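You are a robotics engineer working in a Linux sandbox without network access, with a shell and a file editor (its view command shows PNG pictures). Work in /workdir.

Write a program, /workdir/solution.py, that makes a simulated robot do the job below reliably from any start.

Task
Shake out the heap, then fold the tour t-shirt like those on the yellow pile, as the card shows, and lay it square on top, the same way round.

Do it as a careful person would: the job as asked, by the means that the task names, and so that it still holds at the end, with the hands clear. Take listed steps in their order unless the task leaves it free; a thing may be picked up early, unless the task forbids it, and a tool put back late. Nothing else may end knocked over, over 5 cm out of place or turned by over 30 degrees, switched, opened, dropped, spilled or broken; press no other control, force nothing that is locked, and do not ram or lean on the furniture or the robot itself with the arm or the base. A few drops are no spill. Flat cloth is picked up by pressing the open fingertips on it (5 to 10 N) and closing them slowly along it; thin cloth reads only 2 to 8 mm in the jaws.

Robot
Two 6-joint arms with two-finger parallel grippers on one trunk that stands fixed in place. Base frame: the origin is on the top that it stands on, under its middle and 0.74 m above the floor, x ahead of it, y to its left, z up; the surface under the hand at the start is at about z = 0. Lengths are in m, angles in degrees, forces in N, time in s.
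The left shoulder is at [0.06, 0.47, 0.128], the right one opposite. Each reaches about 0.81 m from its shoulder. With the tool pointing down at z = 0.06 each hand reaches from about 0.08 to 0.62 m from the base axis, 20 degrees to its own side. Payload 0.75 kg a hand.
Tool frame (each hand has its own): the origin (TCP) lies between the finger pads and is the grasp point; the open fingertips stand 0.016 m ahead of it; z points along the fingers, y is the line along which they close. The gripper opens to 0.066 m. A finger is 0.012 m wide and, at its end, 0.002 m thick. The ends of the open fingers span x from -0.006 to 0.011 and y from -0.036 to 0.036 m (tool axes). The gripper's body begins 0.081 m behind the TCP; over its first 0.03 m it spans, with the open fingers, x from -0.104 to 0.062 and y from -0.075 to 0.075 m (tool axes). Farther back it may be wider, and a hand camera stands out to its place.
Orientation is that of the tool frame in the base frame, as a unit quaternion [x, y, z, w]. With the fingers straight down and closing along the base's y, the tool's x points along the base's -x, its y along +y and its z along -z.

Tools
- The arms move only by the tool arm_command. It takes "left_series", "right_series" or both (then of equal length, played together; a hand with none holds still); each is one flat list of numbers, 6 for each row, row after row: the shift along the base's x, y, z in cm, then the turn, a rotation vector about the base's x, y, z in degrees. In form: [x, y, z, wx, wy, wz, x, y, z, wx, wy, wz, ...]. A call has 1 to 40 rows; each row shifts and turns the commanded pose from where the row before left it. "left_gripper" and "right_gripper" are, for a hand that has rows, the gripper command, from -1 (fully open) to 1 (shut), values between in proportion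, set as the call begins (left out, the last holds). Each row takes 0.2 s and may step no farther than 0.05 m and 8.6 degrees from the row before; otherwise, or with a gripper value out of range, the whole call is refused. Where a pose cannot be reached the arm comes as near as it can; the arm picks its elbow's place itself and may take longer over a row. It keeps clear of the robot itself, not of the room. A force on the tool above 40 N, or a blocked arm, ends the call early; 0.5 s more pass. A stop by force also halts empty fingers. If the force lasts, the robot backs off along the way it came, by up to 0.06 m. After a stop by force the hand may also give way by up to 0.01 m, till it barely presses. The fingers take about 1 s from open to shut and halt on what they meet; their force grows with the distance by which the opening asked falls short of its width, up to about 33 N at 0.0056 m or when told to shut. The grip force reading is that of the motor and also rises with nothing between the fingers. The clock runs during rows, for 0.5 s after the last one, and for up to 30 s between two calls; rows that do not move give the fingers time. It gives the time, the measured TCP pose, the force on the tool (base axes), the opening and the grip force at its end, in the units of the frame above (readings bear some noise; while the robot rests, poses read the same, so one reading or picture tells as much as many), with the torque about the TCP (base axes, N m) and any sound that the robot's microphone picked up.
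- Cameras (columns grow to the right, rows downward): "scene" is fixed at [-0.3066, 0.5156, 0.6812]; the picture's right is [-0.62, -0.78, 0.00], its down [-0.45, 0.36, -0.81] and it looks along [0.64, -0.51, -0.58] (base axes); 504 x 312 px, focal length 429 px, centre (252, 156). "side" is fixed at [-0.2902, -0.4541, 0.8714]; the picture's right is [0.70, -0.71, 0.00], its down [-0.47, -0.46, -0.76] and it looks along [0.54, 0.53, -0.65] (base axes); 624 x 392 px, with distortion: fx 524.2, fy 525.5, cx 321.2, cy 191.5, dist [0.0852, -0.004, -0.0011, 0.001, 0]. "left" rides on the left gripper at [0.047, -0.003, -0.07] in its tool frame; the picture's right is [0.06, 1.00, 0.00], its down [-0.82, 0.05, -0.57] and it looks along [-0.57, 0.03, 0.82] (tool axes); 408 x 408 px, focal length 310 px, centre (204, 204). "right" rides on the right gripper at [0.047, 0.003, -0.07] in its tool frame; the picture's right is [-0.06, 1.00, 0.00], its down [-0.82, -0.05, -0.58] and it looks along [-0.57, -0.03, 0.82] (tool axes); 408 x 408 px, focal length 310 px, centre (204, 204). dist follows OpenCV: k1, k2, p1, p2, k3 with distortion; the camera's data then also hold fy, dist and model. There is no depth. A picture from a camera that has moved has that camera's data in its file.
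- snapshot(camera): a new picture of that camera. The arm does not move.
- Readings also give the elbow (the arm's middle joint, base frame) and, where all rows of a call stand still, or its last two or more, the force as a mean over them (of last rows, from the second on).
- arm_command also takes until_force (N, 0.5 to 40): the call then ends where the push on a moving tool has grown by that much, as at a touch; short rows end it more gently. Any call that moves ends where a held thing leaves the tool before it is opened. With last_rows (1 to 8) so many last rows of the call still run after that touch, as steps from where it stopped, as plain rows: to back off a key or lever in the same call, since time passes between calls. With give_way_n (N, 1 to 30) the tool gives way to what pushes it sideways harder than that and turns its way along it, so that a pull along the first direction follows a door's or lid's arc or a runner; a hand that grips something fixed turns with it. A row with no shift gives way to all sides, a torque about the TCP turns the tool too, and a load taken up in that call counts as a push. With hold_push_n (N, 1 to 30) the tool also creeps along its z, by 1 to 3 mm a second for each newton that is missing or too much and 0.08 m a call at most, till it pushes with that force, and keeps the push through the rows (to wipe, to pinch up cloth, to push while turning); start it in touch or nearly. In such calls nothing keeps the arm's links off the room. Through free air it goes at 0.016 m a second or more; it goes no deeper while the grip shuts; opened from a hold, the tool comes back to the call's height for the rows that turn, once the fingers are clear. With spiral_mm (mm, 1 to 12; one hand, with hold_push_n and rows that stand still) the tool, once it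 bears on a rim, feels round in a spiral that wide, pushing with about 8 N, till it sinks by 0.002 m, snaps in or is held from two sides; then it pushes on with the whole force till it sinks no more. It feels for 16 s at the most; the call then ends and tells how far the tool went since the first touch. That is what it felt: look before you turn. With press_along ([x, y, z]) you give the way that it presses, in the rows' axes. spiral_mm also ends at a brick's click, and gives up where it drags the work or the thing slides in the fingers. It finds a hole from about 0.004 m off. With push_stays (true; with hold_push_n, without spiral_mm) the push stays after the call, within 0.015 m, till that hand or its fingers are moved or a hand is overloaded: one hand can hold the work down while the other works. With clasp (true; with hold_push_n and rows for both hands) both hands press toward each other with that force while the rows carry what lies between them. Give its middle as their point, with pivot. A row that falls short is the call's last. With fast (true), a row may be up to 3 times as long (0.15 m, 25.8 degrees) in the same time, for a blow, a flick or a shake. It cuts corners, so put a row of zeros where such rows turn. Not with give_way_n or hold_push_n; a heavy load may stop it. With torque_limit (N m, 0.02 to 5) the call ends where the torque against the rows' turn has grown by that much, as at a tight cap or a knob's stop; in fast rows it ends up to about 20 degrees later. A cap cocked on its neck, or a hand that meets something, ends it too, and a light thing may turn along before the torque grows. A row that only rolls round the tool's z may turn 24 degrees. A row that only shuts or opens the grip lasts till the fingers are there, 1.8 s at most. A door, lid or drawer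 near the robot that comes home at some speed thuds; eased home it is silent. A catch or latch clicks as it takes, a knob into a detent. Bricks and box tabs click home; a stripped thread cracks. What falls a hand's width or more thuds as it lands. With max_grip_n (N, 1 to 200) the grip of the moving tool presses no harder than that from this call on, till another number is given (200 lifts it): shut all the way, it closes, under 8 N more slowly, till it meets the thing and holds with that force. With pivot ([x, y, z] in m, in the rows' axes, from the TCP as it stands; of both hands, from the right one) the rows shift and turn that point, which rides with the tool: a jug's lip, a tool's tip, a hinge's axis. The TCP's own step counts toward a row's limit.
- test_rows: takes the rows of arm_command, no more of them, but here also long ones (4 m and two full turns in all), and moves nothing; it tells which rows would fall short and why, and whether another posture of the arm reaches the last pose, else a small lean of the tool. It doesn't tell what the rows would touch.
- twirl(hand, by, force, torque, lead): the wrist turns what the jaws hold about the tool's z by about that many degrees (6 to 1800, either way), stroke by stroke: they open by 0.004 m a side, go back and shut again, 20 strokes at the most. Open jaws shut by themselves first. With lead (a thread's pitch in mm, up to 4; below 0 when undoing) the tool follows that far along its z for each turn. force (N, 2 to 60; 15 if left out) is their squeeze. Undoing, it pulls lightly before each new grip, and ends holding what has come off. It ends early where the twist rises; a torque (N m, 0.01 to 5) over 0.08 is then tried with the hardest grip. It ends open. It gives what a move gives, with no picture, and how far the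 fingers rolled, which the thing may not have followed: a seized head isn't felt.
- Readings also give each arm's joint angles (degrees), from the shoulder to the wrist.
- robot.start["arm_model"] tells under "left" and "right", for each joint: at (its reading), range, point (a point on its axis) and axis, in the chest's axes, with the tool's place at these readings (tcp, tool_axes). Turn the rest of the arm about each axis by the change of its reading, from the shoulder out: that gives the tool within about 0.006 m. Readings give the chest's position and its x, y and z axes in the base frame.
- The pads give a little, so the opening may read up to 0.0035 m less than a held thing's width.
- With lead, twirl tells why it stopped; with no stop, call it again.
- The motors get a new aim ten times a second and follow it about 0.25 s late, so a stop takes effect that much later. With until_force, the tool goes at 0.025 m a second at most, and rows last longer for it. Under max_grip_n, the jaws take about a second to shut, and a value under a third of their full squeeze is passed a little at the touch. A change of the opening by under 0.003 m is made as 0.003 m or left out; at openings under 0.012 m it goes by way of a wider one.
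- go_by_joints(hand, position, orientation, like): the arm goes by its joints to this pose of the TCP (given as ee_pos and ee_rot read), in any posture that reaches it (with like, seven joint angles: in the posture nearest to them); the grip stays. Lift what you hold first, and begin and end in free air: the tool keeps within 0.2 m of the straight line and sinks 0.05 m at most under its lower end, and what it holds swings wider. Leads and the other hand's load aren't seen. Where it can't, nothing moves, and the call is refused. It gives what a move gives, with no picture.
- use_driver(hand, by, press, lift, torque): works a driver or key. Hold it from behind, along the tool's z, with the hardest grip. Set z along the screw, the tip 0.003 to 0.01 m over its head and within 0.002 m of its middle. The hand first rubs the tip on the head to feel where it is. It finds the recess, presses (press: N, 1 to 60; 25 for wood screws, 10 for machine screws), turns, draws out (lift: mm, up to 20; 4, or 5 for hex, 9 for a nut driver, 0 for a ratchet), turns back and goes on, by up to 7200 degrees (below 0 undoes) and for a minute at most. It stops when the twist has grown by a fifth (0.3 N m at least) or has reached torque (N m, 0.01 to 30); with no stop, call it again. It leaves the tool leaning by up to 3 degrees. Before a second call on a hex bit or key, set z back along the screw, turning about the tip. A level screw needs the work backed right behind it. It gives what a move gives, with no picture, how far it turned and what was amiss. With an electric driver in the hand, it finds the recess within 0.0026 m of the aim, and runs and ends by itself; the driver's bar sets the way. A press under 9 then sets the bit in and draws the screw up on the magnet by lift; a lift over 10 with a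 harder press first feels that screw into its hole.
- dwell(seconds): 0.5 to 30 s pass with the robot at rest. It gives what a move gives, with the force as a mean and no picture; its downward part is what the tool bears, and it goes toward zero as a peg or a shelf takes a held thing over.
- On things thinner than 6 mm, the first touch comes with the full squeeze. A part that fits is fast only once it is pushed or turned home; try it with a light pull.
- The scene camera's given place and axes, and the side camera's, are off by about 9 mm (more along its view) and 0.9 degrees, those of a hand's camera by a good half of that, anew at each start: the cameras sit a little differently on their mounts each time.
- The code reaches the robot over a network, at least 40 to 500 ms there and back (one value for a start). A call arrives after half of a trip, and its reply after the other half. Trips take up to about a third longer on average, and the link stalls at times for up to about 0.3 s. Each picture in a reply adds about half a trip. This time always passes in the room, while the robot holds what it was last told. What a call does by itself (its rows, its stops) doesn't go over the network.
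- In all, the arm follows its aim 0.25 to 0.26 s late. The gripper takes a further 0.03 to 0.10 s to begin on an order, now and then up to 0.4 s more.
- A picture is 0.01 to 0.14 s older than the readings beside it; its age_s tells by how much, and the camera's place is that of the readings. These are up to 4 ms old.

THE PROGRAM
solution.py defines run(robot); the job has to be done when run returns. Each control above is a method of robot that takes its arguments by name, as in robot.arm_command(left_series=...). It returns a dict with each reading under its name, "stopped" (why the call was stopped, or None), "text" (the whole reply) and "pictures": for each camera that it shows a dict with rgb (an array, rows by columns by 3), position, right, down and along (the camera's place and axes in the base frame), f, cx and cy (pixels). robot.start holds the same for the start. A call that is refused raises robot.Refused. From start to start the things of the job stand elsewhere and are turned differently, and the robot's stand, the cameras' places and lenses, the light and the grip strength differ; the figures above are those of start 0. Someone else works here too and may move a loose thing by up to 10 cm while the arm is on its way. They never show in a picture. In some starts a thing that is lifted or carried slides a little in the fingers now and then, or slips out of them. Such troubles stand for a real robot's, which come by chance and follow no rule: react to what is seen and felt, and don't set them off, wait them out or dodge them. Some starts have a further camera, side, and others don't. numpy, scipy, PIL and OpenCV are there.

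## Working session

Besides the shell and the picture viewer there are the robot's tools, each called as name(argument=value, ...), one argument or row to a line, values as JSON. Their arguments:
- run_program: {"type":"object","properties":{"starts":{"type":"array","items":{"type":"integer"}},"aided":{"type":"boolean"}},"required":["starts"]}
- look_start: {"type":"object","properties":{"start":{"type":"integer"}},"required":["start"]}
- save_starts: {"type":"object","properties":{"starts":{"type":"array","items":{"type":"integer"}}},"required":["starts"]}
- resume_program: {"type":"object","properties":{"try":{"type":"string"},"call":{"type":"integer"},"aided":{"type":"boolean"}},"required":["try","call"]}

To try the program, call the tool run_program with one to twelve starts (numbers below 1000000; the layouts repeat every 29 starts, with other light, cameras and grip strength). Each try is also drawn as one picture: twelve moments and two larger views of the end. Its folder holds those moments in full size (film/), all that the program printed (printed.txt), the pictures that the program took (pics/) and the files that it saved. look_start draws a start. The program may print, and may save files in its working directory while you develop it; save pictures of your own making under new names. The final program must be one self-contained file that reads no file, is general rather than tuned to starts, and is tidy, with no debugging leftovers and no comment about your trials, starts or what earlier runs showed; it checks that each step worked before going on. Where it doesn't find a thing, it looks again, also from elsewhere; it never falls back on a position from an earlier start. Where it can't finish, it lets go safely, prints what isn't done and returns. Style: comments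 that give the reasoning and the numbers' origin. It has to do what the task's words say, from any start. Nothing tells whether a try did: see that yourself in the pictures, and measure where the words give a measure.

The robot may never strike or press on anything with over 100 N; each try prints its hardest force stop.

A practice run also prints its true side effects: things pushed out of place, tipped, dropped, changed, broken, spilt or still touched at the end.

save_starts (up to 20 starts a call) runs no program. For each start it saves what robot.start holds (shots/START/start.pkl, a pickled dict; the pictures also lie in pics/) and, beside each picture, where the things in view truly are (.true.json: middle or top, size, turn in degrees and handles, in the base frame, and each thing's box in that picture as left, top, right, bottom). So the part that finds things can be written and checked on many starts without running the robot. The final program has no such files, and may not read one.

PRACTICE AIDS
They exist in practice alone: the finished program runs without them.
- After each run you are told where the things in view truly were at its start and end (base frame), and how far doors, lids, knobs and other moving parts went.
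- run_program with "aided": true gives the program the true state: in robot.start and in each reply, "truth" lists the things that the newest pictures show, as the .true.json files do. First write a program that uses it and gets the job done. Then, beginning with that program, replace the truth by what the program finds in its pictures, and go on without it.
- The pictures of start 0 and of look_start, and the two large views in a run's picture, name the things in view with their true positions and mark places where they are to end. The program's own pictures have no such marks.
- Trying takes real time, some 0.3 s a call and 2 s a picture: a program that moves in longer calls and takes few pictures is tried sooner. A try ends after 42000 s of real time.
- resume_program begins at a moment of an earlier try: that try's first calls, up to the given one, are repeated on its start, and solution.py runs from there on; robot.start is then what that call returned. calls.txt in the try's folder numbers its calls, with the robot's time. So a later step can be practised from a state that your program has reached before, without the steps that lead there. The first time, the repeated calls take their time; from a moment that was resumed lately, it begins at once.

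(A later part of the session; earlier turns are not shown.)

```bash
cd /workdir; cat src/72_spread.py src/74_fold.py src/76_run.py
```

```text
# --------------------------------------------------------------- spreading

# Of each side of the shirt, the right hand takes the hem corner and the left hand the sleeve tip.
CORNER = {"right": HEM, "left": SLEEVE}
OUTWARD = {"right": toward(-45), "left": toward(13)}
# Laying down by two hands, row by row: the share of the way that is made, and the height as a share
# of the hanging length. The hands come straight down till the cloth's lower end lies on the table,
# and then go forward about as fast as they sink, so that it is neither dragged nor piled up.
LAYING = np.array([[0, 1.21], [0, 1.11], [0, 1.01], [0, 0.91], [0.08, 0.835], [0.17, 0.76], [0.25, 0.68], [0.33, 0.61],
                   [0.42, 0.53], [0.5, 0.455], [0.58, 0.395], [0.67, 0.335], [0.75, 0.27], [0.83, 0.21], [0.92, 0.15],
                   [1, 0.09], [1, 0.025]])
LAY_FIRST, LAY_TILT, LAY_LEAN, LAY_TURN = (0.04, 0.13, 104), 0.03, 0, 1.5
SIDE_PULL = 0.02


class Spread:
    """What is seen of the shirt: how its flat part lies, and how well its corners show."""

    def __init__(self, patch, guess=None):
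        self.patch = patch
        self.lie = SHIRT.refined(guess, patch) if guess else SHIRT.fitted(patch, range(0, 360, 4))
        self.misses = SHIRT.misses(self.lie, patch)[0]
        self.matched = SHIRT.matched(self.lie, patch)
        # A heap comes to 0.4 at most by this count, a shirt that lies half open to 0.55 at least.
        self.recognised = SHIRT.likeness(self.lie, patch) + 2.5 * area(patch.mask) > 0.5
        inked = ~patch.top.yellow & patch.mask & (length(GRID - self.lie.place(PRINT)) < 0.07)
        self.face_up = area(inked) > 0.002      # the disc covers 0.005 square metres
        self.tips, self.showing = {}, {}
        for key in itertools.product(HANDS, (1, -1)):
            self.tips[key], self.showing[key] = self.corner(*key)

    def corner(self, hand, side):
        """The tip that stands for a corner, and from 0 to 1 how near its place and how square it is."""
        due = self.lie.place(CORNER[hand] * (side, 1))
        tip = self.patch.tip_toward(self.lie.axes @ (OUTWARD[hand] * (side, 1)), due, 0.09)
        if tip is None:
            return due, 0.0
        return tip, np.exp(-(length(tip - due) / 0.06)**2) * self.patch.squareness(tip)

    def miss_near(self, uv, within):
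        """How far the cloth's edge is from the pattern's, on average round a place of the pattern."""
        return self.misses[length(SHIRT.points - uv) < within].mean()

    def flat(self):
        """Collar and hem lie straight, as they will show or be pinched; the corners can still be drawn out."""
        return (area(self.patch.mask) > 0.9 * cv2.contourArea(SHIRT.corners.astype(np.float32))
                and self.miss_near((0, SHIRT_LENGTH), 0.13) < 0.009 and self.miss_near((0, 0), 0.1) < 0.014
                and min(self.showing.values()) > 0.35)

    def spot(self, hand, side, line=None):
        tip = self.tips[hand, side]
        return corner_spot(tip, self.patch.outward_at(tip), line)

    def seam_spot(self, side):
        """A spot on the shoulder seam, from which the opposite hem corner is by far the farthest point."""
        edge = self.patch.nearest_to(self.lie.place(SEAM * (side, 1)))
        return corner_spot(edge, self.patch.outward_at(edge))


class Spreader:
    """Gets the shirt from a heap to lying flat and face down."""

    def __init__(self, job):
        self.job, self.arms, self.hands, self.table = job, job.arms, job.hands, job.table
        self.laid = []      # where the hands were when they last laid the shirt down
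        self.progress = []      # how much of the outline matched, step by step, since the last fresh start
        self.turned = False

    def free_x(self, y, gap):
        """How far ahead a thing may be at y if it is to keep this gap from the card."""
        xs = np.arange(0.36, 0.62, 0.005)
        blocked = sample(self.table.space, np.c_[xs, np.full(len(xs), y)]) < 0
        return (xs[blocked.argmax()] if blocked.any() else xs[-1]) - gap

    def trail(self, far, goals=None):
        """Hang the shirt from the left hand, shake it and lay it down in a long trail toward +y."""
        first = np.array([min(0.33, self.free_x(0, 0.16)), -0.06])
        way = np.array([first[0] + 0.03, far]) - first
        roll = np.clip(self.arms.pose["left"][5], -120, 0)
        move = self.arms.move().by(UP * 0.07, ["left"], CALM)
        move.to({"left": place(at(first, 0.57), 40, 0, roll), "right": PARK["right"]})
        for _ in range(2):
            move.by(-UP * 0.13, ["left"], rows=1).by(UP * 0.13, ["left"], rows=1)
        move.wait(2 * ROW).to({"left": place(at(first + 0.15 * way, 0.42), 30, 0, roll)})
        move.to({"left": place(at(first + 0.5 * way, 0.2), 0, 0, roll)})
        move.to({"left": at(first + 0.87 * way, 0.07), **(goals or {})}).to({"left": at(first + way, 0.035)}, CALM).run()
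        self.hands.check("left")
        self.laid = [self.arms.pose["left"][:2]]

    def shake_out(self, xy, height):
        """Take the heap in the middle with wide open fingers, and shake it."""
        self.hands.pinch({"left": Spot(xy - (FULL_OPENING / 2, 0), 0, FULL_OPENING, range(-30, 31, 15))}, height)
        self.trail(0.44)

    def take_back(self, height):
        """Lift a badly laid shirt off the pile by the part that lies nearest to the left arm."""
        pile = self.table.pile
        spots = [Spot(pile.lie.place((u, 0.06)), heading(pile.lie.axes[:, 1]), 0.045, range(-90, 91, 15))
                 for u in (-0.05, 0, 0.05)]
        spot = min(spots, key=lambda s: length(s.inner - SHOULDER["left"][:2]))
        self.hands.pinch({"left": spot}, height)
        self.arms.move().by(UP * 0.3, ["left"], CALM).run()
        self.trail(0.44)

    def hang(self, span, depth, squared):
        """Hang the shirt, depth long, from both hands and shake it."""
        hands = self.hands
        high, line = np.array([0.32, 0.15]), hands.held["left"] - hands.held["right"]
        move = self.arms.move().by(UP * 0.07, speed=CALM)
        move.to(hands.pair((high + hands.held["right"] + line / 2) / 2, 88 + wrap(heading(line) - 88) / 3,
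                           min(span, length(line)), 0.6 * depth, squared=squared))
        move.to(hands.pair(high, 88, span, 1.14 * depth, squared=squared))
        for _ in range(2):
            move.by(-UP * 0.1, rows=1).by(UP * 0.1, rows=1)
        move.wait(3 * ROW).run()
        hands.check(*HANDS)

    def lay(self, span, depth, first, last, squared):
        """Lay the hanging shirt down; first and last are the middle between the hands and their line's heading."""
        move = self.arms.move()
        for k, (made, height) in enumerate(LAYING):
            turned = min(made * (1 + LAY_TURN * (1 - made)), 1)
            x, y, way = np.add(first, np.subtract(last, first) * (made, made, turned))
            move.to(self.hands.pair(np.array([x, y]), way, span, height * depth, LAY_TILT * min(height, 1) * squared,
                                    np.array([-LAY_LEAN * made, 0]), squared), rows=1 if k else 5)
        move.run()
        self.hands.check(*HANDS)
        self.laid = [self.arms.pose[h][:2] for h in HANDS]

    def stretch(self, spot):
        """Hang the shirt from one spot, and take the corner that hung lowest with the right hand."""
        self.hands.pinch({"left": spot})
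        self.trail(0.52, {"right": viewing("right", np.array([0.32, -0.14, 0.28]), np.array([0.33, 0.03, 0]), -35)})
        cone = self.job.shirt_in(self.job.eyes.snap("right"))
        tip = cone.farthest_from(self.arms.pose["left"][:2])
        self.hands.pinch({"right": corner_spot(tip, cone.outward_at(tip))})
        self.lay_by_diagonal()

    def lay_by_diagonal(self):
        """Laid down from a diagonal, the shirt shows the sleeve that is on the side of the held hem corner."""
        held = self.hands.held
        span = min(length(held["left"] - held["right"]) + 0.015, length(SLEEVE + HEM * (1, -1)) - 2 * CORNER_GRIP)
        last = np.array([min(0.42, self.free_x(-0.05, 0.085)), -0.05]) + span / 2 * toward(82)
        self.hang(span, 0.33, 0)
        self.lay(span, 0.33, (0.16, 0.14, 78), (*last, 82), 0)
        self.progress = []
        # If it is the right hand that has the hem corner, it keeps it, and the left takes that sleeve.
        seen = Spread(self.job.look_past_right_hand())
        for side in (1, -1):
            spot = self.side_spots(seen, side)["left"]
            near = length(seen.lie.place(HEM * (side, 1)) - self.arms.pose["right"][:2]) < 0.09
            if seen.recognised and near and seen.showing["left", side] > 0.2 and spot.choices(self.arms.room, "left"):
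                self.progress.append(seen.matched)
                self.hands.pinch({"left": spot})
                return self.lay_by_side()

    def side_ends(self):
        """Where the fingertips are when the shirt has been laid out by its far side."""
        return {h: self.table.layout.place(CORNER[h] - CORNER_GRIP * OUTWARD[h]) for h in HANDS}

    def side_spots(self, seen, side):
        line = heading(seen.tips["left", side] - seen.tips["right", side])
        return bound_for({h: seen.spot(h, side, line) for h in HANDS}, self.side_ends())

    def lay_by_side(self):
        ends, held = self.side_ends(), self.hands.held
        line = ends["left"] - ends["right"]
        span = min(length(held["left"] - held["right"]) + SIDE_PULL, length(line) + 0.006)
        self.hang(span, SLEEVE[0] + HEM[0], 1)
        self.lay(span, SLEEVE[0] + HEM[0], LAY_FIRST, (*(ends["right"] + line / 2), heading(line)), 1)
        self.hands.let_go(onward=-15)

    def by_a_side(self, seen):
        """Lay the shirt out again by the side whose corners show best, if one does."""
        gains = [seen.matched - m for m in self.progress]
        if len(gains) > 3 and gains[-4] < 0.1:
            return False
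        # The side that is held ends as side 1, so the shirt turns over when it is held by side -1.
        # That is wanted when the print is up, and worth a try when the last step gained nothing.
        wanted = -1 if seen.face_up or (gains and abs(gains[-1]) < 0.1 and not self.turned) else 1
        worth = {s: seen.showing["right", s] * np.sqrt(seen.showing["left", s]) for s in (1, -1)}
        for side in sorted(worth, key=lambda s: -worth[s] * (1.5 if s == wanted else 1)):
            spots = self.side_spots(seen, side)
            if worth[side] > 0.3 and pinch_poses(self.arms.room, spots):
                self.progress.append(seen.matched)
                self.turned = side < 0
                self.hands.pinch(spots)
                self.lay_by_side()
                return True
        return False

    def by_a_diagonal(self, seen):
        """Take a clean hem corner and the opposite sleeve."""
        for side in sorted((1, -1), key=lambda s: -seen.showing["right", s]):
            spots = {"right": seen.spot("right", side), "left": seen.spot("left", -side)}
            if (seen.showing["right", side] > 0.65 and seen.showing["left", -side] > 0.3
                    and pinch_poses(self.arms.room, spots)):
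                self.hands.pinch(spots)
                self.lay_by_diagonal()
                return True
        return False

    def by_a_shoulder(self, seen):
        misses = {s: seen.miss_near(SEAM * (s, 1), 0.05) for s in (1, -1)}
        for side in sorted(misses, key=misses.get):
            spot = seen.seam_spot(side)
            if misses[side] < 0.022 and spot.choices(self.arms.room, "left"):
                self.stretch(spot)
                return True
        return False

    def by_a_tip(self, patch):
        """What hung lowest when the shirt was last held is a corner."""
        held = np.linspace(self.laid[0], self.laid[-1], 20) if self.laid else [patch.centre]
        for tip in patch.edge[np.argsort(-cKDTree(held).query(patch.edge)[0])][::10]:
            spot = corner_spot(tip, patch.outward_at(tip))
            if spot.choices(self.arms.room, "left"):
                return self.stretch(spot)
        raise Trouble("the shirt is out of reach")

    def step(self, seen):
        """One step toward flat, by the shortest way that what is seen allows."""
        if not (seen.recognised and (self.by_a_side(seen) or self.by_a_diagonal(seen) or self.by_a_shoulder(seen))):
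            self.by_a_tip(seen.patch)
# ----------------------------------------------------------------- folding

TAPER = 0.020       # each side is folded in this much more at the hem, where a narrow flap would spring back
SIDE_LOOP = {"right": -0.005, "left": 0.01}   # cloth that a fold's rounding takes up
HEM_SHORT = 0.018   # the hem is to end this far below the collar, so that it can't show
HEM_GRIP = 0.024
COLLAR_Y = 0.11     # the right hand can pinch the bundle upright up to here
DRAG_HEIGHT, DRAG_LOSS = 0.2, 0.074     # dragged from so high, the sagging strip spans so much less than its length
FOLD_LEAN, HEM_LEAN, STACK_LEAN = 45, 20, 45
BUNDLE_BITE, BUNDLE_U, STACK_COMB = 0.022, 0.062, False


class Folder:
    """Folds the flat shirt as the card shows."""

    def __init__(self, job):
        self.job, self.arms, self.hands, self.table = job, job.arms, job.hands, job.table
        self.half = self.table.pile.width / 2
        self.strip = Shape([(self.half - TAPER, 0), (self.half, 0.455), *COLLAR])

    def half_at(self, v):
        return self.half - TAPER * (1 - v / 0.455)

    def fold_side(self, seen, side):
        """Take hem corner and sleeve tip, draw them out, and carry them in an arc to their mirror images in the fold."""
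        hands, lie = self.hands, seen.lie
        if min(seen.showing[h, side] for h in HANDS) < 0.2:
            raise Trouble("a corner of the shirt does not show")
        hands.pinch({h: seen.spot(h, side, lie.way) for h in HANDS})
        first, ways, normal = {}, {}, unit((0.455, -TAPER))
        for hand in HANDS:
            # The tip that is seen lies 5 mm inside the pattern's, as the cloth's corners are rounded.
            due = CORNER[hand] - 0.005 * OUTWARD[hand]
            first[hand] = hands.held[hand] + lie.place(due * (side, 1)) - seen.tips[hand, side]
            inner = due - CORNER_GRIP * OUTWARD[hand]
            mirrored = inner - normal * (2 * (inner - (self.half_at(0), 0)) @ normal - SIDE_LOOP[hand])
            ways[hand] = lie.place(mirrored * (side, 1)) - first[hand]
        move = self.arms.move()
        for angle in np.linspace(0, np.pi, 10):
            made = (1 - np.cos(angle)) / 2
            move.to({h: hands.carrying(h, first[h] + made * way, 0.012 + 0.36 * length(way) * np.sin(angle),
                                       -2 * made * hands.skew(h, lie.way), -unit(way) * FOLD_LEAN * made)
                     for h, way in ways.items()}, rows=1 if angle else 2)
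        move.run()
        hands.check(*HANDS)
        hands.let_go(onward=lie.way + 90 * side)

    def side_misses(self, lie, patch, side):
        """How far a folded side lies outside its line, at five places along it."""
        u, v = lie.local(patch.points).T
        return np.array([np.max(side * u[abs(v - at_v) < 0.04], initial=0) - self.half_at(at_v + 0.02)
                         for at_v in np.arange(0.05, 0.45, 0.09)])

    def fold_sides(self, seen):
        """The near side goes first: drawing it out takes up what slack the laying has left."""
        for side in SIDES:
            self.fold_side(seen, side)
            seen = Spread(self.job.look(), seen.lie)
            misses = self.side_misses(seen.lie, seen.patch, side)
            if misses.max() > 0.025 or misses.min() < -0.025:
                raise Trouble("a side is not folded along its line")
        return self.strip.refined(seen.lie, seen.patch), seen.patch

    def collar_goal(self, lie):
        """Where along the strip the collar is to be drawn: toward the right arm, as far as the pile allows."""
        v = SHIRT_LENGTH - (lie.place((0, SHIRT_LENGTH))[1] - COLLAR_Y) / lie.axes[1, 1]
        across = np.linspace(-self.half, self.half, 9)
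        while v < SHIRT_LENGTH / 2 and sample(self.table.space, lie.place(
                np.c_[across, np.full(9, v - self.table.pile.length - 0.012)])).min() < 0:
            v += 0.005
        return v

    def fold_hem(self, lie, patch):
        """Draw the strip back by its hem till the right hand can reach the collar, then fold it in half."""
        hands = self.hands
        u, v = lie.local(patch.points).T
        spots = {}
        for hand, side in zip(HANDS, (-1, 1)):
            across = side * ((side * u[v < 0.05]).max() - 0.028)
            end = v[abs(u - across) < 0.01].min()
            spots[hand] = edge_spot(lie.place((across, end)), lie.way + 180, HEM_GRIP)
        hands.pinch(spots)
        inner = lie.local([spots[h].inner for h in HANDS])
        middle, span = inner[:, 0].mean(), length(inner[0] - inner[1])
        top = self.collar_goal(lie)
        back, last = top - (SHIRT_LENGTH - HEM_GRIP) + DRAG_LOSS, top - HEM_SHORT - HEM_GRIP
        fold = top - SHIRT_LENGTH / 2

        def pair(v, z, lean=0.0):
            return hands.pair(lie.place((middle, v)), lie.way + 90, span, z, lean=-lean * lie.axes[:, 1])

        move = self.arms.move().to(pair(0.01, 0.06), CALM).to(pair(0.3 * back, 0.85 * DRAG_HEIGHT), CALM)
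        move.to(pair(back, DRAG_HEIGHT), CALM).run()
        hands.check(*HANDS)
        self.dragged()
        move = self.arms.move().to(pair(fold, 0.19), CALM)
        for angle in np.linspace(0, np.pi / 2, 8)[1:]:
            move.to(pair(fold + (last - fold) * np.sin(angle)**1.3, 0.018 + 0.172 * np.cos(angle)**1.3,
                         HEM_LEAN * np.sin(angle)), rows=1)
        move.run()
        hands.check(*HANDS)
        hands.let_go(onward=lie.way)
        return Lie(lie.place((0, top)), lie.way)

    def dragged(self):
        pass

    def bundle_in(self, patch, guess):
        """The bundle's lie, from the middle of its collar edge, and its length."""
        v = guess.local(patch.points)[:, 1]
        top, bottom = np.percentile(v, (99.7, 0.5))
        shape = Shape([(self.half - TAPER / 2, bottom - top), (self.half, -0.017), (0.063, 0), (0.025, -0.013)])
        return shape.fitted(patch, [guess.way + a for a in range(-12, 13, 4)]), top - bottom

    def stack(self, lie, size):
        """Lift the bundle by its collar end, and lay it on the pile fold first, which turns it over."""
        hands, pile = self.hands, self.table.pile
        # The longer the bundle is, the farther the hem lies from the collar; the pinch has to take both.
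        grip = np.clip(2 * (size - 0.233) + BUNDLE_BITE, 0.035, 0.056)
        spots = {h: edge_spot(lie.place((side * BUNDLE_U, 0)), lie.way, grip, 60) for h, side in zip(HANDS, (1, -1))}
        hanging, span = size - grip, 2 * BUNDLE_U
        first, last = -size / 2 - 0.015, size / 2 - grip
        hands.pinch(bound_for(spots, {h: pile.lie.place((side * BUNDLE_U, last)) for h, side in zip(HANDS, (-1, 1))}))

        def over_pile(v, z, lean):
            return hands.pair(pile.lie.place((0, v)), pile.lie.way + 90, span, pile.height + z,
                              lean=-lean * pile.lie.axes[:, 1])

        move = self.arms.move()
        for v, z in ((0.0, 0.05), (-0.35, 0.7 * hanging), (-0.7, hanging + 0.09)):
            move.to(hands.pair(lie.place((0, v * hanging - grip / 2)), lie.way - 90, span, z), CALM)
        move.to(over_pile(0.08, hanging + 0.06, 0), CALM).run()
        hands.check(*HANDS)
        self.dragged()
        move = self.arms.move().to(over_pile(first, hanging + 0.03, STACK_LEAN), CALM)
        move.to(over_pile(first, hanging - 0.012, STACK_LEAN), rows=1)
        for made in np.linspace(0, 1, 9)[1:]:
            move.to(over_pile(first + made * (last - first), 0.022 + (hanging - 0.034) * (1 - made)**0.9, STACK_LEAN),
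                    rows=1)
        move.run()
        hands.check(*HANDS)
        hands.let_go(onward=pile.lie.way if STACK_COMB else None)


SIDES = (-1, 1)
# -------------------------------------------------------------- all in turn

MOST_SECONDS = 900


def on_pile(job):
    """How the shirt lies on the pile: its print's offset from the pile's own, and by how much it sticks out."""
    pile, pictures = job.table.pile, []
    job.arms.move().to({"left": PARK["left"]}).run()
    for picture in job.views_of(pile.lie.origin):
        pictures.append(picture)
        try:
            label = Pile.find_label(job.eyes, pictures)
            break
        except Trouble:
            continue
    else:
        raise Trouble("the print does not show on top")
    top = job.eyes.top(pictures, label[2] - 0.005)
    u, v = abs(pile.lie.local(GRID[next(m for m in patches(top.yellow) if sample(m, label))])).max(axis=0)
    return np.r_[pile.lie.local(label[:2]) - pile.lie.local(pile.label[:2]), label[2] - pile.height,
                 u - pile.width / 2, v - pile.length / 2]
```

```bash
cd /workdir; cat src/40_see.py src/50_table.py dev/goC.py; cat dev/f2.py; ls dev
```

```text
# ------------------------------------------------------------------ seeing

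GRID = map_xy(np.indices(MAP_SHAPE)[::-1].transpose(1, 2, 0))     # table coordinates of all map cells
NORMAL_WEIGHT = 0.015     # when outlines are compared, 10 degrees between them count as 2.6 mm


def yellowness(rgb):
    """Log of green over blue, which shade leaves alone: grey 0, wood near 0.4, the shirts over 0.7."""
    soft = blur(rgb, 0.7) + 6
    return np.log(soft[..., 1] / soft[..., 2])


def polygon(corners):
    mask = np.zeros(MAP_SHAPE, np.uint8)
    cv2.fillPoly(mask, [np.round(map_cell(corners) * 16).astype(np.int32)], 1, shift=4)
    return mask > 0


def patches(mask):
    """The connected parts of a mask with their holes filled, largest first."""
    outlines = cv2.findContours(mask.astype(np.uint8), cv2.RETR_EXTERNAL, cv2.CHAIN_APPROX_NONE)[0]
    return [cv2.drawContours(np.zeros(mask.shape, np.uint8), [c], 0, 1, -1) > 0
            for c in sorted(outlines, key=cv2.contourArea, reverse=True)[:6] if cv2.contourArea(c) > 12]


def area(mask):
    return mask.sum() * CELL**2


def distance_to(mask):
    return cv2.distanceTransform((~mask).astype(np.uint8), cv2.DIST_L2, 5) * CELL


def sample(image, xy):
    """A map's values at table points."""
    cells = np.clip(np.round(map_cell(xy)).astype(int), 0, np.subtract(MAP_SHAPE[::-1], 1))
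    return image[cells[..., 1], cells[..., 0]]


class Eyes:
    """Takes pictures and tells cloth from wood in them."""

    def __init__(self, arms):
        self.arms = arms
        self.fixed = [n for n in arms.robot.start["pictures"] if n not in HANDS]
        self.wood = {}

    def snap(self, *names):
        shots = [Picture(n, self.arms.robot.snapshot(camera=n)["pictures"][n]) for n in names]
        return [self.arms.calibration.correct(p) for p in shots]

    def learn_wood(self, pictures):
        """Each camera has its own colour cast: take the commonest tint within the arms' reach."""
        near = length(GRID - (0.3, 0.0)) < 0.33
        for name in {p.name for p in pictures}:
            tints = np.concatenate([p.on_map(yellowness(p.rgb))[near] for p in pictures if p.name == name])
            counts, edges = np.histogram(tints, np.arange(0.24, 0.6, 0.02))
            self.wood[name] = edges[counts.argmax()] + 0.01

    def excess(self, picture):
        return yellowness(picture.rgb) - self.wood[picture.name]

    def top(self, pictures, z=0.003):
        return Top([(p, self.excess(p)) for p in pictures], z)

    def prints(self, picture, z):
        """Pixels of the round prints in a picture: holes in the yellow that are 8 cm across."""
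        outlines, nesting = cv2.findContours((self.excess(picture) > 0.1).astype(np.uint8),
                                             cv2.RETR_CCOMP, cv2.CHAIN_APPROX_NONE)
        found = []
        for k, outline in enumerate(outlines):
            if nesting[0, k, 3] >= 0 and len(outline) > 30:
                rim = picture.on_plane(outline[:, 0], UP * z)[:, :2].astype(np.float32)
                centre, radius = cv2.minEnclosingCircle(rim)
                if 0.03 < radius < 0.055 and cv2.contourArea(rim) > 0.65 * np.pi * radius**2:
                    moments = cv2.moments(rim)
                    found.append(picture.project(at((moments["m10"], moments["m01"]), 0) / moments["m00"] + UP * z))
        return found


class Top:
    """The table from above, put together from pictures as if all in them lay at the height z."""

    def __init__(self, views, z):
        total, tint = np.full(MAP_SHAPE, 1e-6, np.float32), np.zeros(MAP_SHAPE, np.float32)
        self.rgb = np.zeros(MAP_SHAPE + (3,), np.float32)
        self.bare = np.zeros(MAP_SHAPE, bool)
        for picture, excess in views:
            # Robot, card and print are greyer than wood; their blurred rims would pass for wood.
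            clear = picture.on_map(shrink(excess > -0.11, 3).astype(np.float32), z) > 0.99
            here = picture.on_map(excess, z)
            self.bare |= clear & (here < 0.1)
            # The steepest view counts by far the most, as it shifts raised cloth the least.
            weight = clear * np.exp(-5 * length(GRID - picture.pos[:2]) / picture.pos[2]).astype(np.float32)
            total += weight
            tint += weight * here
            self.rgb += weight[..., None] * picture.on_map(picture.rgb, z)
        self.seen = total > 2e-6
        self.rgb /= total[..., None]
        self.bare = grow(shrink(self.bare, 1), 1)
        self.yellow = (tint / total > 0.19) & ~self.bare     # halfway between wood and cloth


class Patch:
    """A piece of cloth seen from above: its mask, and its outline with the outward normals."""

    def __init__(self, mask, top):
        self.mask, self.top = mask, top
        found = cv2.findContours(mask.astype(np.uint8), cv2.RETR_EXTERNAL, cv2.CHAIN_APPROX_NONE)[0]
        cells = max(found, key=len)[:, 0]
        self.outline = map_xy(cells)
        normals = unit(sample(np.dstack(np.gradient(blur(mask, 2))), self.outline))
        # Where something hides the cloth, the mask's outline is not the cloth's edge.
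        true = sample(grow(top.bare, 3), self.outline)
        self.edge, self.normals = (self.outline + normals * CELL / 2)[true], normals[true]
        self.points = GRID[mask]
        self.centre = self.points.mean(axis=0)
        self.search = cKDTree(np.c_[self.edge, NORMAL_WEIGHT * self.normals])

    def tip_toward(self, direction, near=None, within=np.inf):
        """The point that sticks out farthest in a direction, of those near a place."""
        points = self.outline if near is None else self.outline[length(self.outline - near) < within]
        return points[np.argmax(points @ direction)] if len(points) else None

    def farthest_from(self, xy):
        return self.outline[np.argmax(length(self.outline - xy))]

    def nearest_to(self, xy):
        return self.outline[np.argmin(length(self.outline - xy))]

    def outward_at(self, tip):
        """The heading in which a corner points."""
        near = length(self.points - tip)
        return heading(tip - self.points[near < near.min() + 0.05].mean(axis=0))

    def squareness(self, tip):
        """1 for a square corner, less for a bunched or a blunt one; its rounded tip makes 90 degrees look like 98."""
        ring = np.array([toward(a) for a in range(0, 360, 4)])
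        angles = np.array([4 * sample(self.mask, tip + r * ring).sum() for r in (0.025, 0.05)])
        return (np.minimum(angles, 98) / np.maximum(angles, 98)).min()


class Lie:
    """How a flat thing lies: its origin and the heading of its v axis; u runs to the right of v."""

    def __init__(self, origin, way):
        self.origin, self.way = np.asarray(origin, float), way
        self.axes = rz(way - 90)[:2, :2]

    def place(self, uv):
        return self.origin + np.asarray(uv) @ self.axes.T

    def local(self, xy):
        return (np.asarray(xy) - self.origin) @ self.axes


class Shape:
    """A symmetric outline, given by the corners of its right half from the bottom up."""
    SPACING = 0.005

    def __init__(self, half):
        self.corners = np.vstack([half, np.array(half)[::-1] * (-1, 1)])
        points, normals, telling = [], [], []
        for a, b in zip(self.corners, np.roll(self.corners, -1, axis=0)):
            n = max(round(length(b - a) / self.SPACING), 1)
            points += [a + (b - a) * (k + 0.5) / n for k in range(n)]
            normals += [unit((b - a)[::-1] * (1, -1))] * n
            telling += [min(np.sqrt(20 / n), 1)] * n      # any fold could pass for a long straight side
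        self.points, self.normals, self.telling = np.array(points), np.array(normals), np.array(telling)

    def misses(self, lie, patch):
        """For each point of the shape, how far the nearest edge point is, and which it is."""
        return patch.search.query(np.c_[lie.place(self.points), NORMAL_WEIGHT * self.normals @ lie.axes.T])

    def matched(self, lie, patch, weights=1.0):
        """The length of outline that the patch's edge follows."""
        return (weights * np.exp(-(self.misses(lie, patch)[0] / 0.008)**2)).sum() * self.SPACING

    def likeness(self, lie, patch):
        """What speaks for a lie, less what speaks against it: a part folded over stays inside the outline."""
        outside = self.overhang(lie, patch)
        return self.matched(lie, patch, self.telling) - 15 * area(outside > 0.012) - 1.5 * outside.max()

    def overhang(self, lie, patch):
        """For each cell of the patch, how far it lies outside the shape."""
        return distance_to(polygon(lie.place(self.corners)))[patch.mask]

    def refined(self, lie, patch, tolerances=(0.02, 0.014, 0.01, 0.01, 0.008, 0.008)):
        """The lie, moved step by step onto the parts of the edge that are near."""
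        for tolerance in tolerances:
            miss, nearest = self.misses(lie, patch)
            weight = np.exp(-(miss / tolerance)**2)
            slopes = np.c_[self.normals, (self.points[:, ::-1] * (-1, 1) * self.normals).sum(axis=1)]
            off = ((lie.local(patch.edge[nearest]) - self.points) * self.normals).sum(axis=1)
            step = np.linalg.solve(slopes.T * weight @ slopes + np.diag([1, 1, 0.02]), slopes.T * weight @ off)
            lie = Lie(lie.place(step[:2]), lie.way + np.degrees(step[2]))
        return lie

    def fitted(self, patch, ways):
        """The lie, of about these headings, that matches most of the edge.

        Each edge point votes for where the shape's middle would be if it were
        a point of the shape with the same normal.
        """
        middle, found = self.points.mean(axis=0), []
        points, normals = patch.edge[::3], patch.normals[::3]
        bins = np.arange(-0.24, 0.241, 0.008)
        for way in ways:
            axes = Lie((0, 0), way).axes
            i, j = np.nonzero(normals @ axes @ self.normals.T > 0.97)
            votes = points[i] - (self.points[j] - middle) @ axes.T - patch.centre
            counts = blur(np.histogram2d(*votes.T, bins=(bins, bins), weights=self.telling[j])[0], 0.7)
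            peak = bins[list(np.unravel_index(counts.argmax(), counts.shape))] + 0.004
            found.append((counts.max(), Lie(patch.centre + peak - axes @ middle, way)))
        best = [self.refined(lie, patch) for _, lie in sorted(found, key=lambda f: -f[0])[:30]]
        return max(best, key=lambda lie: self.likeness(lie, patch))
# ---------------------------------------------------------- shirt and table

# The flat shirt in metres, as measured from above: u across from the middle, v up from the hem.
HEM, SLEEVE, SEAM = np.array([0.168, 0.0]), np.array([0.271, 0.365]), np.array([0.165, 0.437])
SHIRT_LENGTH = 0.472
COLLAR = [(0.063, SHIRT_LENGTH), (0.025, 0.459)]
SHIRT = Shape([HEM, (0.168, 0.285), (0.218, 0.272), SLEEVE, SEAM, *COLLAR])
PRINT = np.array([0.0, 0.318])


class Pile:
    """The folded shirts: how the top one lies (v toward its collar), its size and its height."""

    def __init__(self, eyes, pictures):
        self.label = self.find_label(eyes, pictures)
        self.height = self.label[2]
        top = eyes.top(pictures, self.height)
        patch = Patch(next(m for m in patches(top.yellow) if sample(m, self.label)), top)
        centre, sides, angle = cv2.minAreaRect(patch.outline.astype(np.float32))
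        # The print sits toward the fold, away from the collar.
        quarter = max(range(4), key=lambda k: toward(angle + 90 * k) @ (centre - self.label[:2]))
        self.length, self.width = sides[quarter % 2], sides[1 - quarter % 2]
        if not 0.8 * SHIRT_LENGTH < 2 * self.length < 1.2 * SHIRT_LENGTH:
            raise Trouble("the pile is not seen whole")
        # The corners are rounded, so the sides lie some 3 mm inside the rectangle round them.
        u, v = self.width / 2 - 0.004, self.length / 2 - 0.003
        self.lie = Shape([(u, -v), (u, v)]).refined(Lie(centre, angle + 90 * quarter), patch)

    @staticmethod
    def find_label(eyes, pictures):
        """The point, 1.5 to 12 cm above the table, at which most sight lines to a print meet."""
        lines = [(p.pos, unit(p.rays(pixel))) for p in pictures for pixel in eyes.prints(p, 0.04)]
        origins, rays = np.reshape(lines, (-1, 2, 3)).transpose(1, 0, 2)
        across = np.eye(3) - rays[:, :, None] * rays[:, None]

        def meeting(used):
            return np.linalg.solve(across[used].sum(axis=0), np.einsum("kij,kj->i", across[used], origins[used]))

        points = [meeting([i, j]) for i in range(len(rays)) for j in range(i) if rays[i] @ rays[j] < 0.98]
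        groups = [length(np.einsum("kij,kj->ki", across, p - origins)) < 0.005 for p in points if 0.015 < p[2] < 0.12]
        if max(map(sum, groups), default=0) < 2:
            raise Trouble("the pile is not found")
        return meeting(max(groups, key=sum))

    def mask(self, margin):
        return polygon(self.lie.place(np.array([[1, 1], [1, -1], [-1, -1], [-1, 1]])
                                      * (self.width / 2 + margin, self.length / 2 + margin)))


class Table:
    """Where the table is free, and the place on it at which the shirt can lie flat."""

    def __init__(self, pile, top):
        self.pile = pile
        free = top.seen.copy()
        for mask in patches(top.yellow):
            free |= mask
        free = shrink(grow(free, 6), 4) & ~pile.mask(0.006)
        self.space = distance_to(~free) - distance_to(free)
        # What hides the wood beyond the work area is the card, which leans back by 20 degrees.
        card = ~free & ~pile.mask(0.02) & (GRID[..., 0] > 0.4) & (abs(GRID[..., 1]) < 0.4)
        foot = GRID[::4, ::4][card[::4, ::4]]
        self.room = Room([at(p + (0.34 * z, 0), z) for z in np.arange(0, 0.28, 0.018) for p in foot]
                         + [at(p, pile.height) for p in GRID[::4, ::4][pile.mask(0)[::4, ::4]]])
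        self.layout = self.find_layout()

    def find_layout(self):
        """The hem goes toward the right arm, which has to reach its corners, the sleeves to the left arm."""
        origins = np.mgrid[0.16:0.36:0.005, -0.12:0.1:0.005].reshape(2, -1).T
        found = []
        for way in range(74, 107, 4):
            points = origins[:, None] + Lie((0, 0), way).place(SHIRT.points[::2])
            spare = sample(self.space, points).min(axis=1)
            worth = np.minimum(spare, 0.025) + 0.2 * np.minimum(spare, 0.05) - 0.1 * origins[:, 1] - abs(way - 92) / 3000
            found.append((worth.max(), Lie(origins[worth.argmax()], way)))
        return max(found, key=lambda f: f[0])[1]
def profile(x):
    x1,y1,th1,z1,k2,z2,T2,k3,z3,T3,T4,tilt,zend,lean,tn=x
    W=np.array([[0,z1],[k2,z2],[k3,z3],[1,np.clip(zend,.012,.1)]]); W[:,1]=np.clip(W[:,1],.012,.56)/.439; T=np.r_[0,np.cumsum(np.maximum([T2,T3,T4],.2))]
    return dict(LAYING=np.array([[np.interp(t,T,c) for c in W.T] for t in np.arange(0,T[-1]+.19,.2)]+[[1,.025]]),LAY_FIRST=(x1,y1,th1),LAY_TILT=tilt,LAY_LEAN=lean,LAY_TURN=tn)
def P(z1,z2,z3,tilt): return profile([.04,.13,104,z1,0,z2,.8,.5,z3,1.2,1.2,tilt,.04,0,1.5])
PC,PD,PE,PF=P(.53,.4,.2,.03),P(.5,.36,.19,.1),P(.53,.33,.18,.03),P(.51,.34,.18,.07); NC={'COMB':0}; SC={'STACK_COMB':True}
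LANES={0:{**PF},28:{**PD,**NC},21:{**PE,**SC},11:{**PC,'FOLD_LEAN':20,**SC},8:{**PF,**NC,'BUNDLE_BITE':.032},18:{**PD,'STILL_CLOSE':True,'HEM_SHORT':.028},
 3:{**PE,'FOLD_LEAN':20,'BUNDLE_BITE':.032},1:{**PF,**SC,'HEM_SHORT':.028},2:{**PD,'FOLD_LEAN':20,'BUNDLE_U':.05},5:{**PE,**NC,'STACK_LEAN':25},6:{**PD,**SC,'STACK_LEAN':25},23:{**PF,**NC,'FOLD_LEAN':20,'BUNDLE_U':.05}}
def watch(J,R):
    """notes and extra pictures"""
    H,A,E=J.hands,J.arms,J.eyes; pinch,let_go,look,past=H.pinch,H.let_go,J.look,J.look_past_right_hand
    def pinch2(spots,z=0.):
        R.note('spots',spots={h:vars(s) for h,s in spots.items()},z=z)
        try: pinch(spots,z)
        finally: R.note('pinch',w={h:A.width(h) for h in spots},pose=dict(A.pose))
        if J.stage!='spread': E.snap(*spots)
    def let_go2(hs=HANDS,onward=None):
        if any(A.holds(h) for h in HANDS):
            R.note('release',w={h:A.width(h) for h in HANDS},pose=dict(A.pose)); E.snap(*(HANDS if onward is not None or J.stage!='spread' else ()),*E.fixed[-1:])
        let_go(hs,onward)
    def look2():
        p=look(); E.snap(*E.fixed[-1:]); R.note('look',J.stage,truth=R.truth.get('tour t-shirt')); return p
    def past2():
        p=past(); R.note('look','keep',truth=R.truth.get('tour t-shirt')); return p
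    H.pinch,H.let_go,J.look,J.look_past_right_hand=pinch2,let_go2,look2,past2
    init=Spread.__init__
    def init2(s,*a):
        init(s,*a); R.note('spread',matched=s.matched,rec=s.recognised,up=s.face_up,lie=(s.lie.origin,s.lie.way),area=area(s.patch.mask),showing=s.showing,flat=s.flat())
    Spread.__init__=init2
    for k in('by_a_side','by_a_diagonal','by_a_shoulder','by_a_tip'):
        def w(s,x,f=getattr(Spreader,k),k=k): J.why=k[5:]; return f(s,x)
        setattr(Spreader,k,w)
    p3=H.pinch
    def pinch3(*a):
        if getattr(J,'why',0): R.note('say',J.why); J.why=0
        p3(*a)
    H.pinch=pinch3
    def dragged(s): E.snap(*E.fixed); R.note('look','drag' if J.stage=='hem' else 'hang',truth=R.truth.get('tour t-shirt'),pose=dict(A.pose))
    Folder.dragged=dragged
    fs,sm=Folder.fold_side,Folder.side_misses
    def fs2(s,seen,side): J.stage='side%d'%side; fs(s,seen,side)
    def sm2(s,*a): m=sm(s,*a); R.note('say',(m*1e3).round().astype(int).tolist()); return m
    Folder.fold_side,Folder.side_misses=fs2,sm2
def job(R,tmax=250):
    J=Job(R); J.stage='spread'; heap=J.survey(); p=J.table.pile; watch(J,R)
    R.note('cal',fit=J.fit,errors=J.arms.calibration.errors,wood=J.eyes.wood)
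    R.note('pile',origin=p.lie.origin,way=p.lie.way,size=(p.width,p.length,p.height),layout=(J.table.layout.origin,J.table.layout.way),truth=dict(R.truth),space=J.table.space.astype(np.float16))
    S,D=Spreader(J),Folder(J)
    for z in(.05,.03,.012):
        try: S.shake_out(heap.centre,z); break
        except Trouble as x: R.note('trouble',text=str(x)); heap=J.look()
    for k in range(30):
        try:
            J.stage='spread'; sp=Spread(J.look())
            if sp.face_up or not sp.flat() or abs(wrap(sp.lie.way-J.table.layout.way))>15:
                if R.t>tmax: return
                S.step(sp); continue
            if R.t>tmax+30: return
            S.progress=[]; lie,patch=D.fold_sides(sp); R.note('lie',lie=(lie.origin,lie.way))
            J.stage='hem'; g=D.fold_hem(lie,patch); patch=J.look(); lie,size=D.bundle_in(patch,g); R.note('lie',lie=(lie.origin,lie.way),size=size,guess=(g.origin,g.way)); R.note('say','size %.0f off %.0f'%(size*1e3,1e3*g.local(lie.origin)[1]))
            J.stage='stack'; D.stack(lie,size)
            try: R.note('say',(on_pile(J)*1e3).round().tolist())
            except Trouble as x: R.note('trouble',text=str(x))
            J.eyes.snap(*J.eyes.fixed); R.note('look','end',truth=R.truth.get('tour t-shirt'))
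            if R.t>tmax-40: return
            J.stage='spread'; S.take_back(p.height+.003)
        except Trouble as x: R.note('trouble',text=str(x))
def run(robot):
    import traceback
    cv2.setNumThreads(1)
    R=Logged(robot); R.until=time.time()+140*60; V=LANES[int(os.getcwd().split('start')[-1].split('_')[0])]; globals().update(V); R.note('variant',V=V)
    try: job(R)
    except Exception: R.note('error',text=traceback.format_exc())
# joint jumps in the planned paths of the folding
from f1 import *
play=Arms.play
def play2(s,paths,op):
    for h in HANDS:
        Q=np.array([joints(h,p[:3],axes_of(h,p)) for p in paths[h]]); d=abs(np.diff(Q,axis=0)).max(1)
        if d.max()>45 or (Q>JOINT_HIGH).any() or (Q<JOINT_LOW).any():
            k=d.argmax(); print(h,'row',k,'of',len(d),*['\n   %s %s'%(paths[h][j],Q[j].round()) for j in range(max(k-1,0),min(k+3,len(Q)))])
    return play(s,paths,op)
Arms.play=play2
for n in eval(sys.argv[1]): one(n)
ba0.py
ba1.py
build.py
cal_run.py
card.py
cloth.py
cmp.py
col.py
cov.py
cov2.py
crop.py
d1.py
d2.py
dims.py
ds.py
dur.py
e1.py
ex.py
f1.py
f2.py
fake.py
goA.py
goB.py
goC.py
goS.py
hang.py
jit.py
k1.py
kin.py
lay.py
lib.py
logged.py
m.py
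many.py
mont.py
o1.py
o2.py
o3.py
pick.py
pile0.py
pile1.py
q.py
q2.py
q3.py
r1.py
r2.py
r3.py
r4.py
r5.py
r6.py
r7.py
r8.py
rl.py
runA.py
s1.py
sheet.py
st.py
surv.py
sv.py
t1.py
t2.py
t3.py
t4.py
t5.py
tips.py
top.py
tops.py
tryA.py
tryB.py
zoom.py
```

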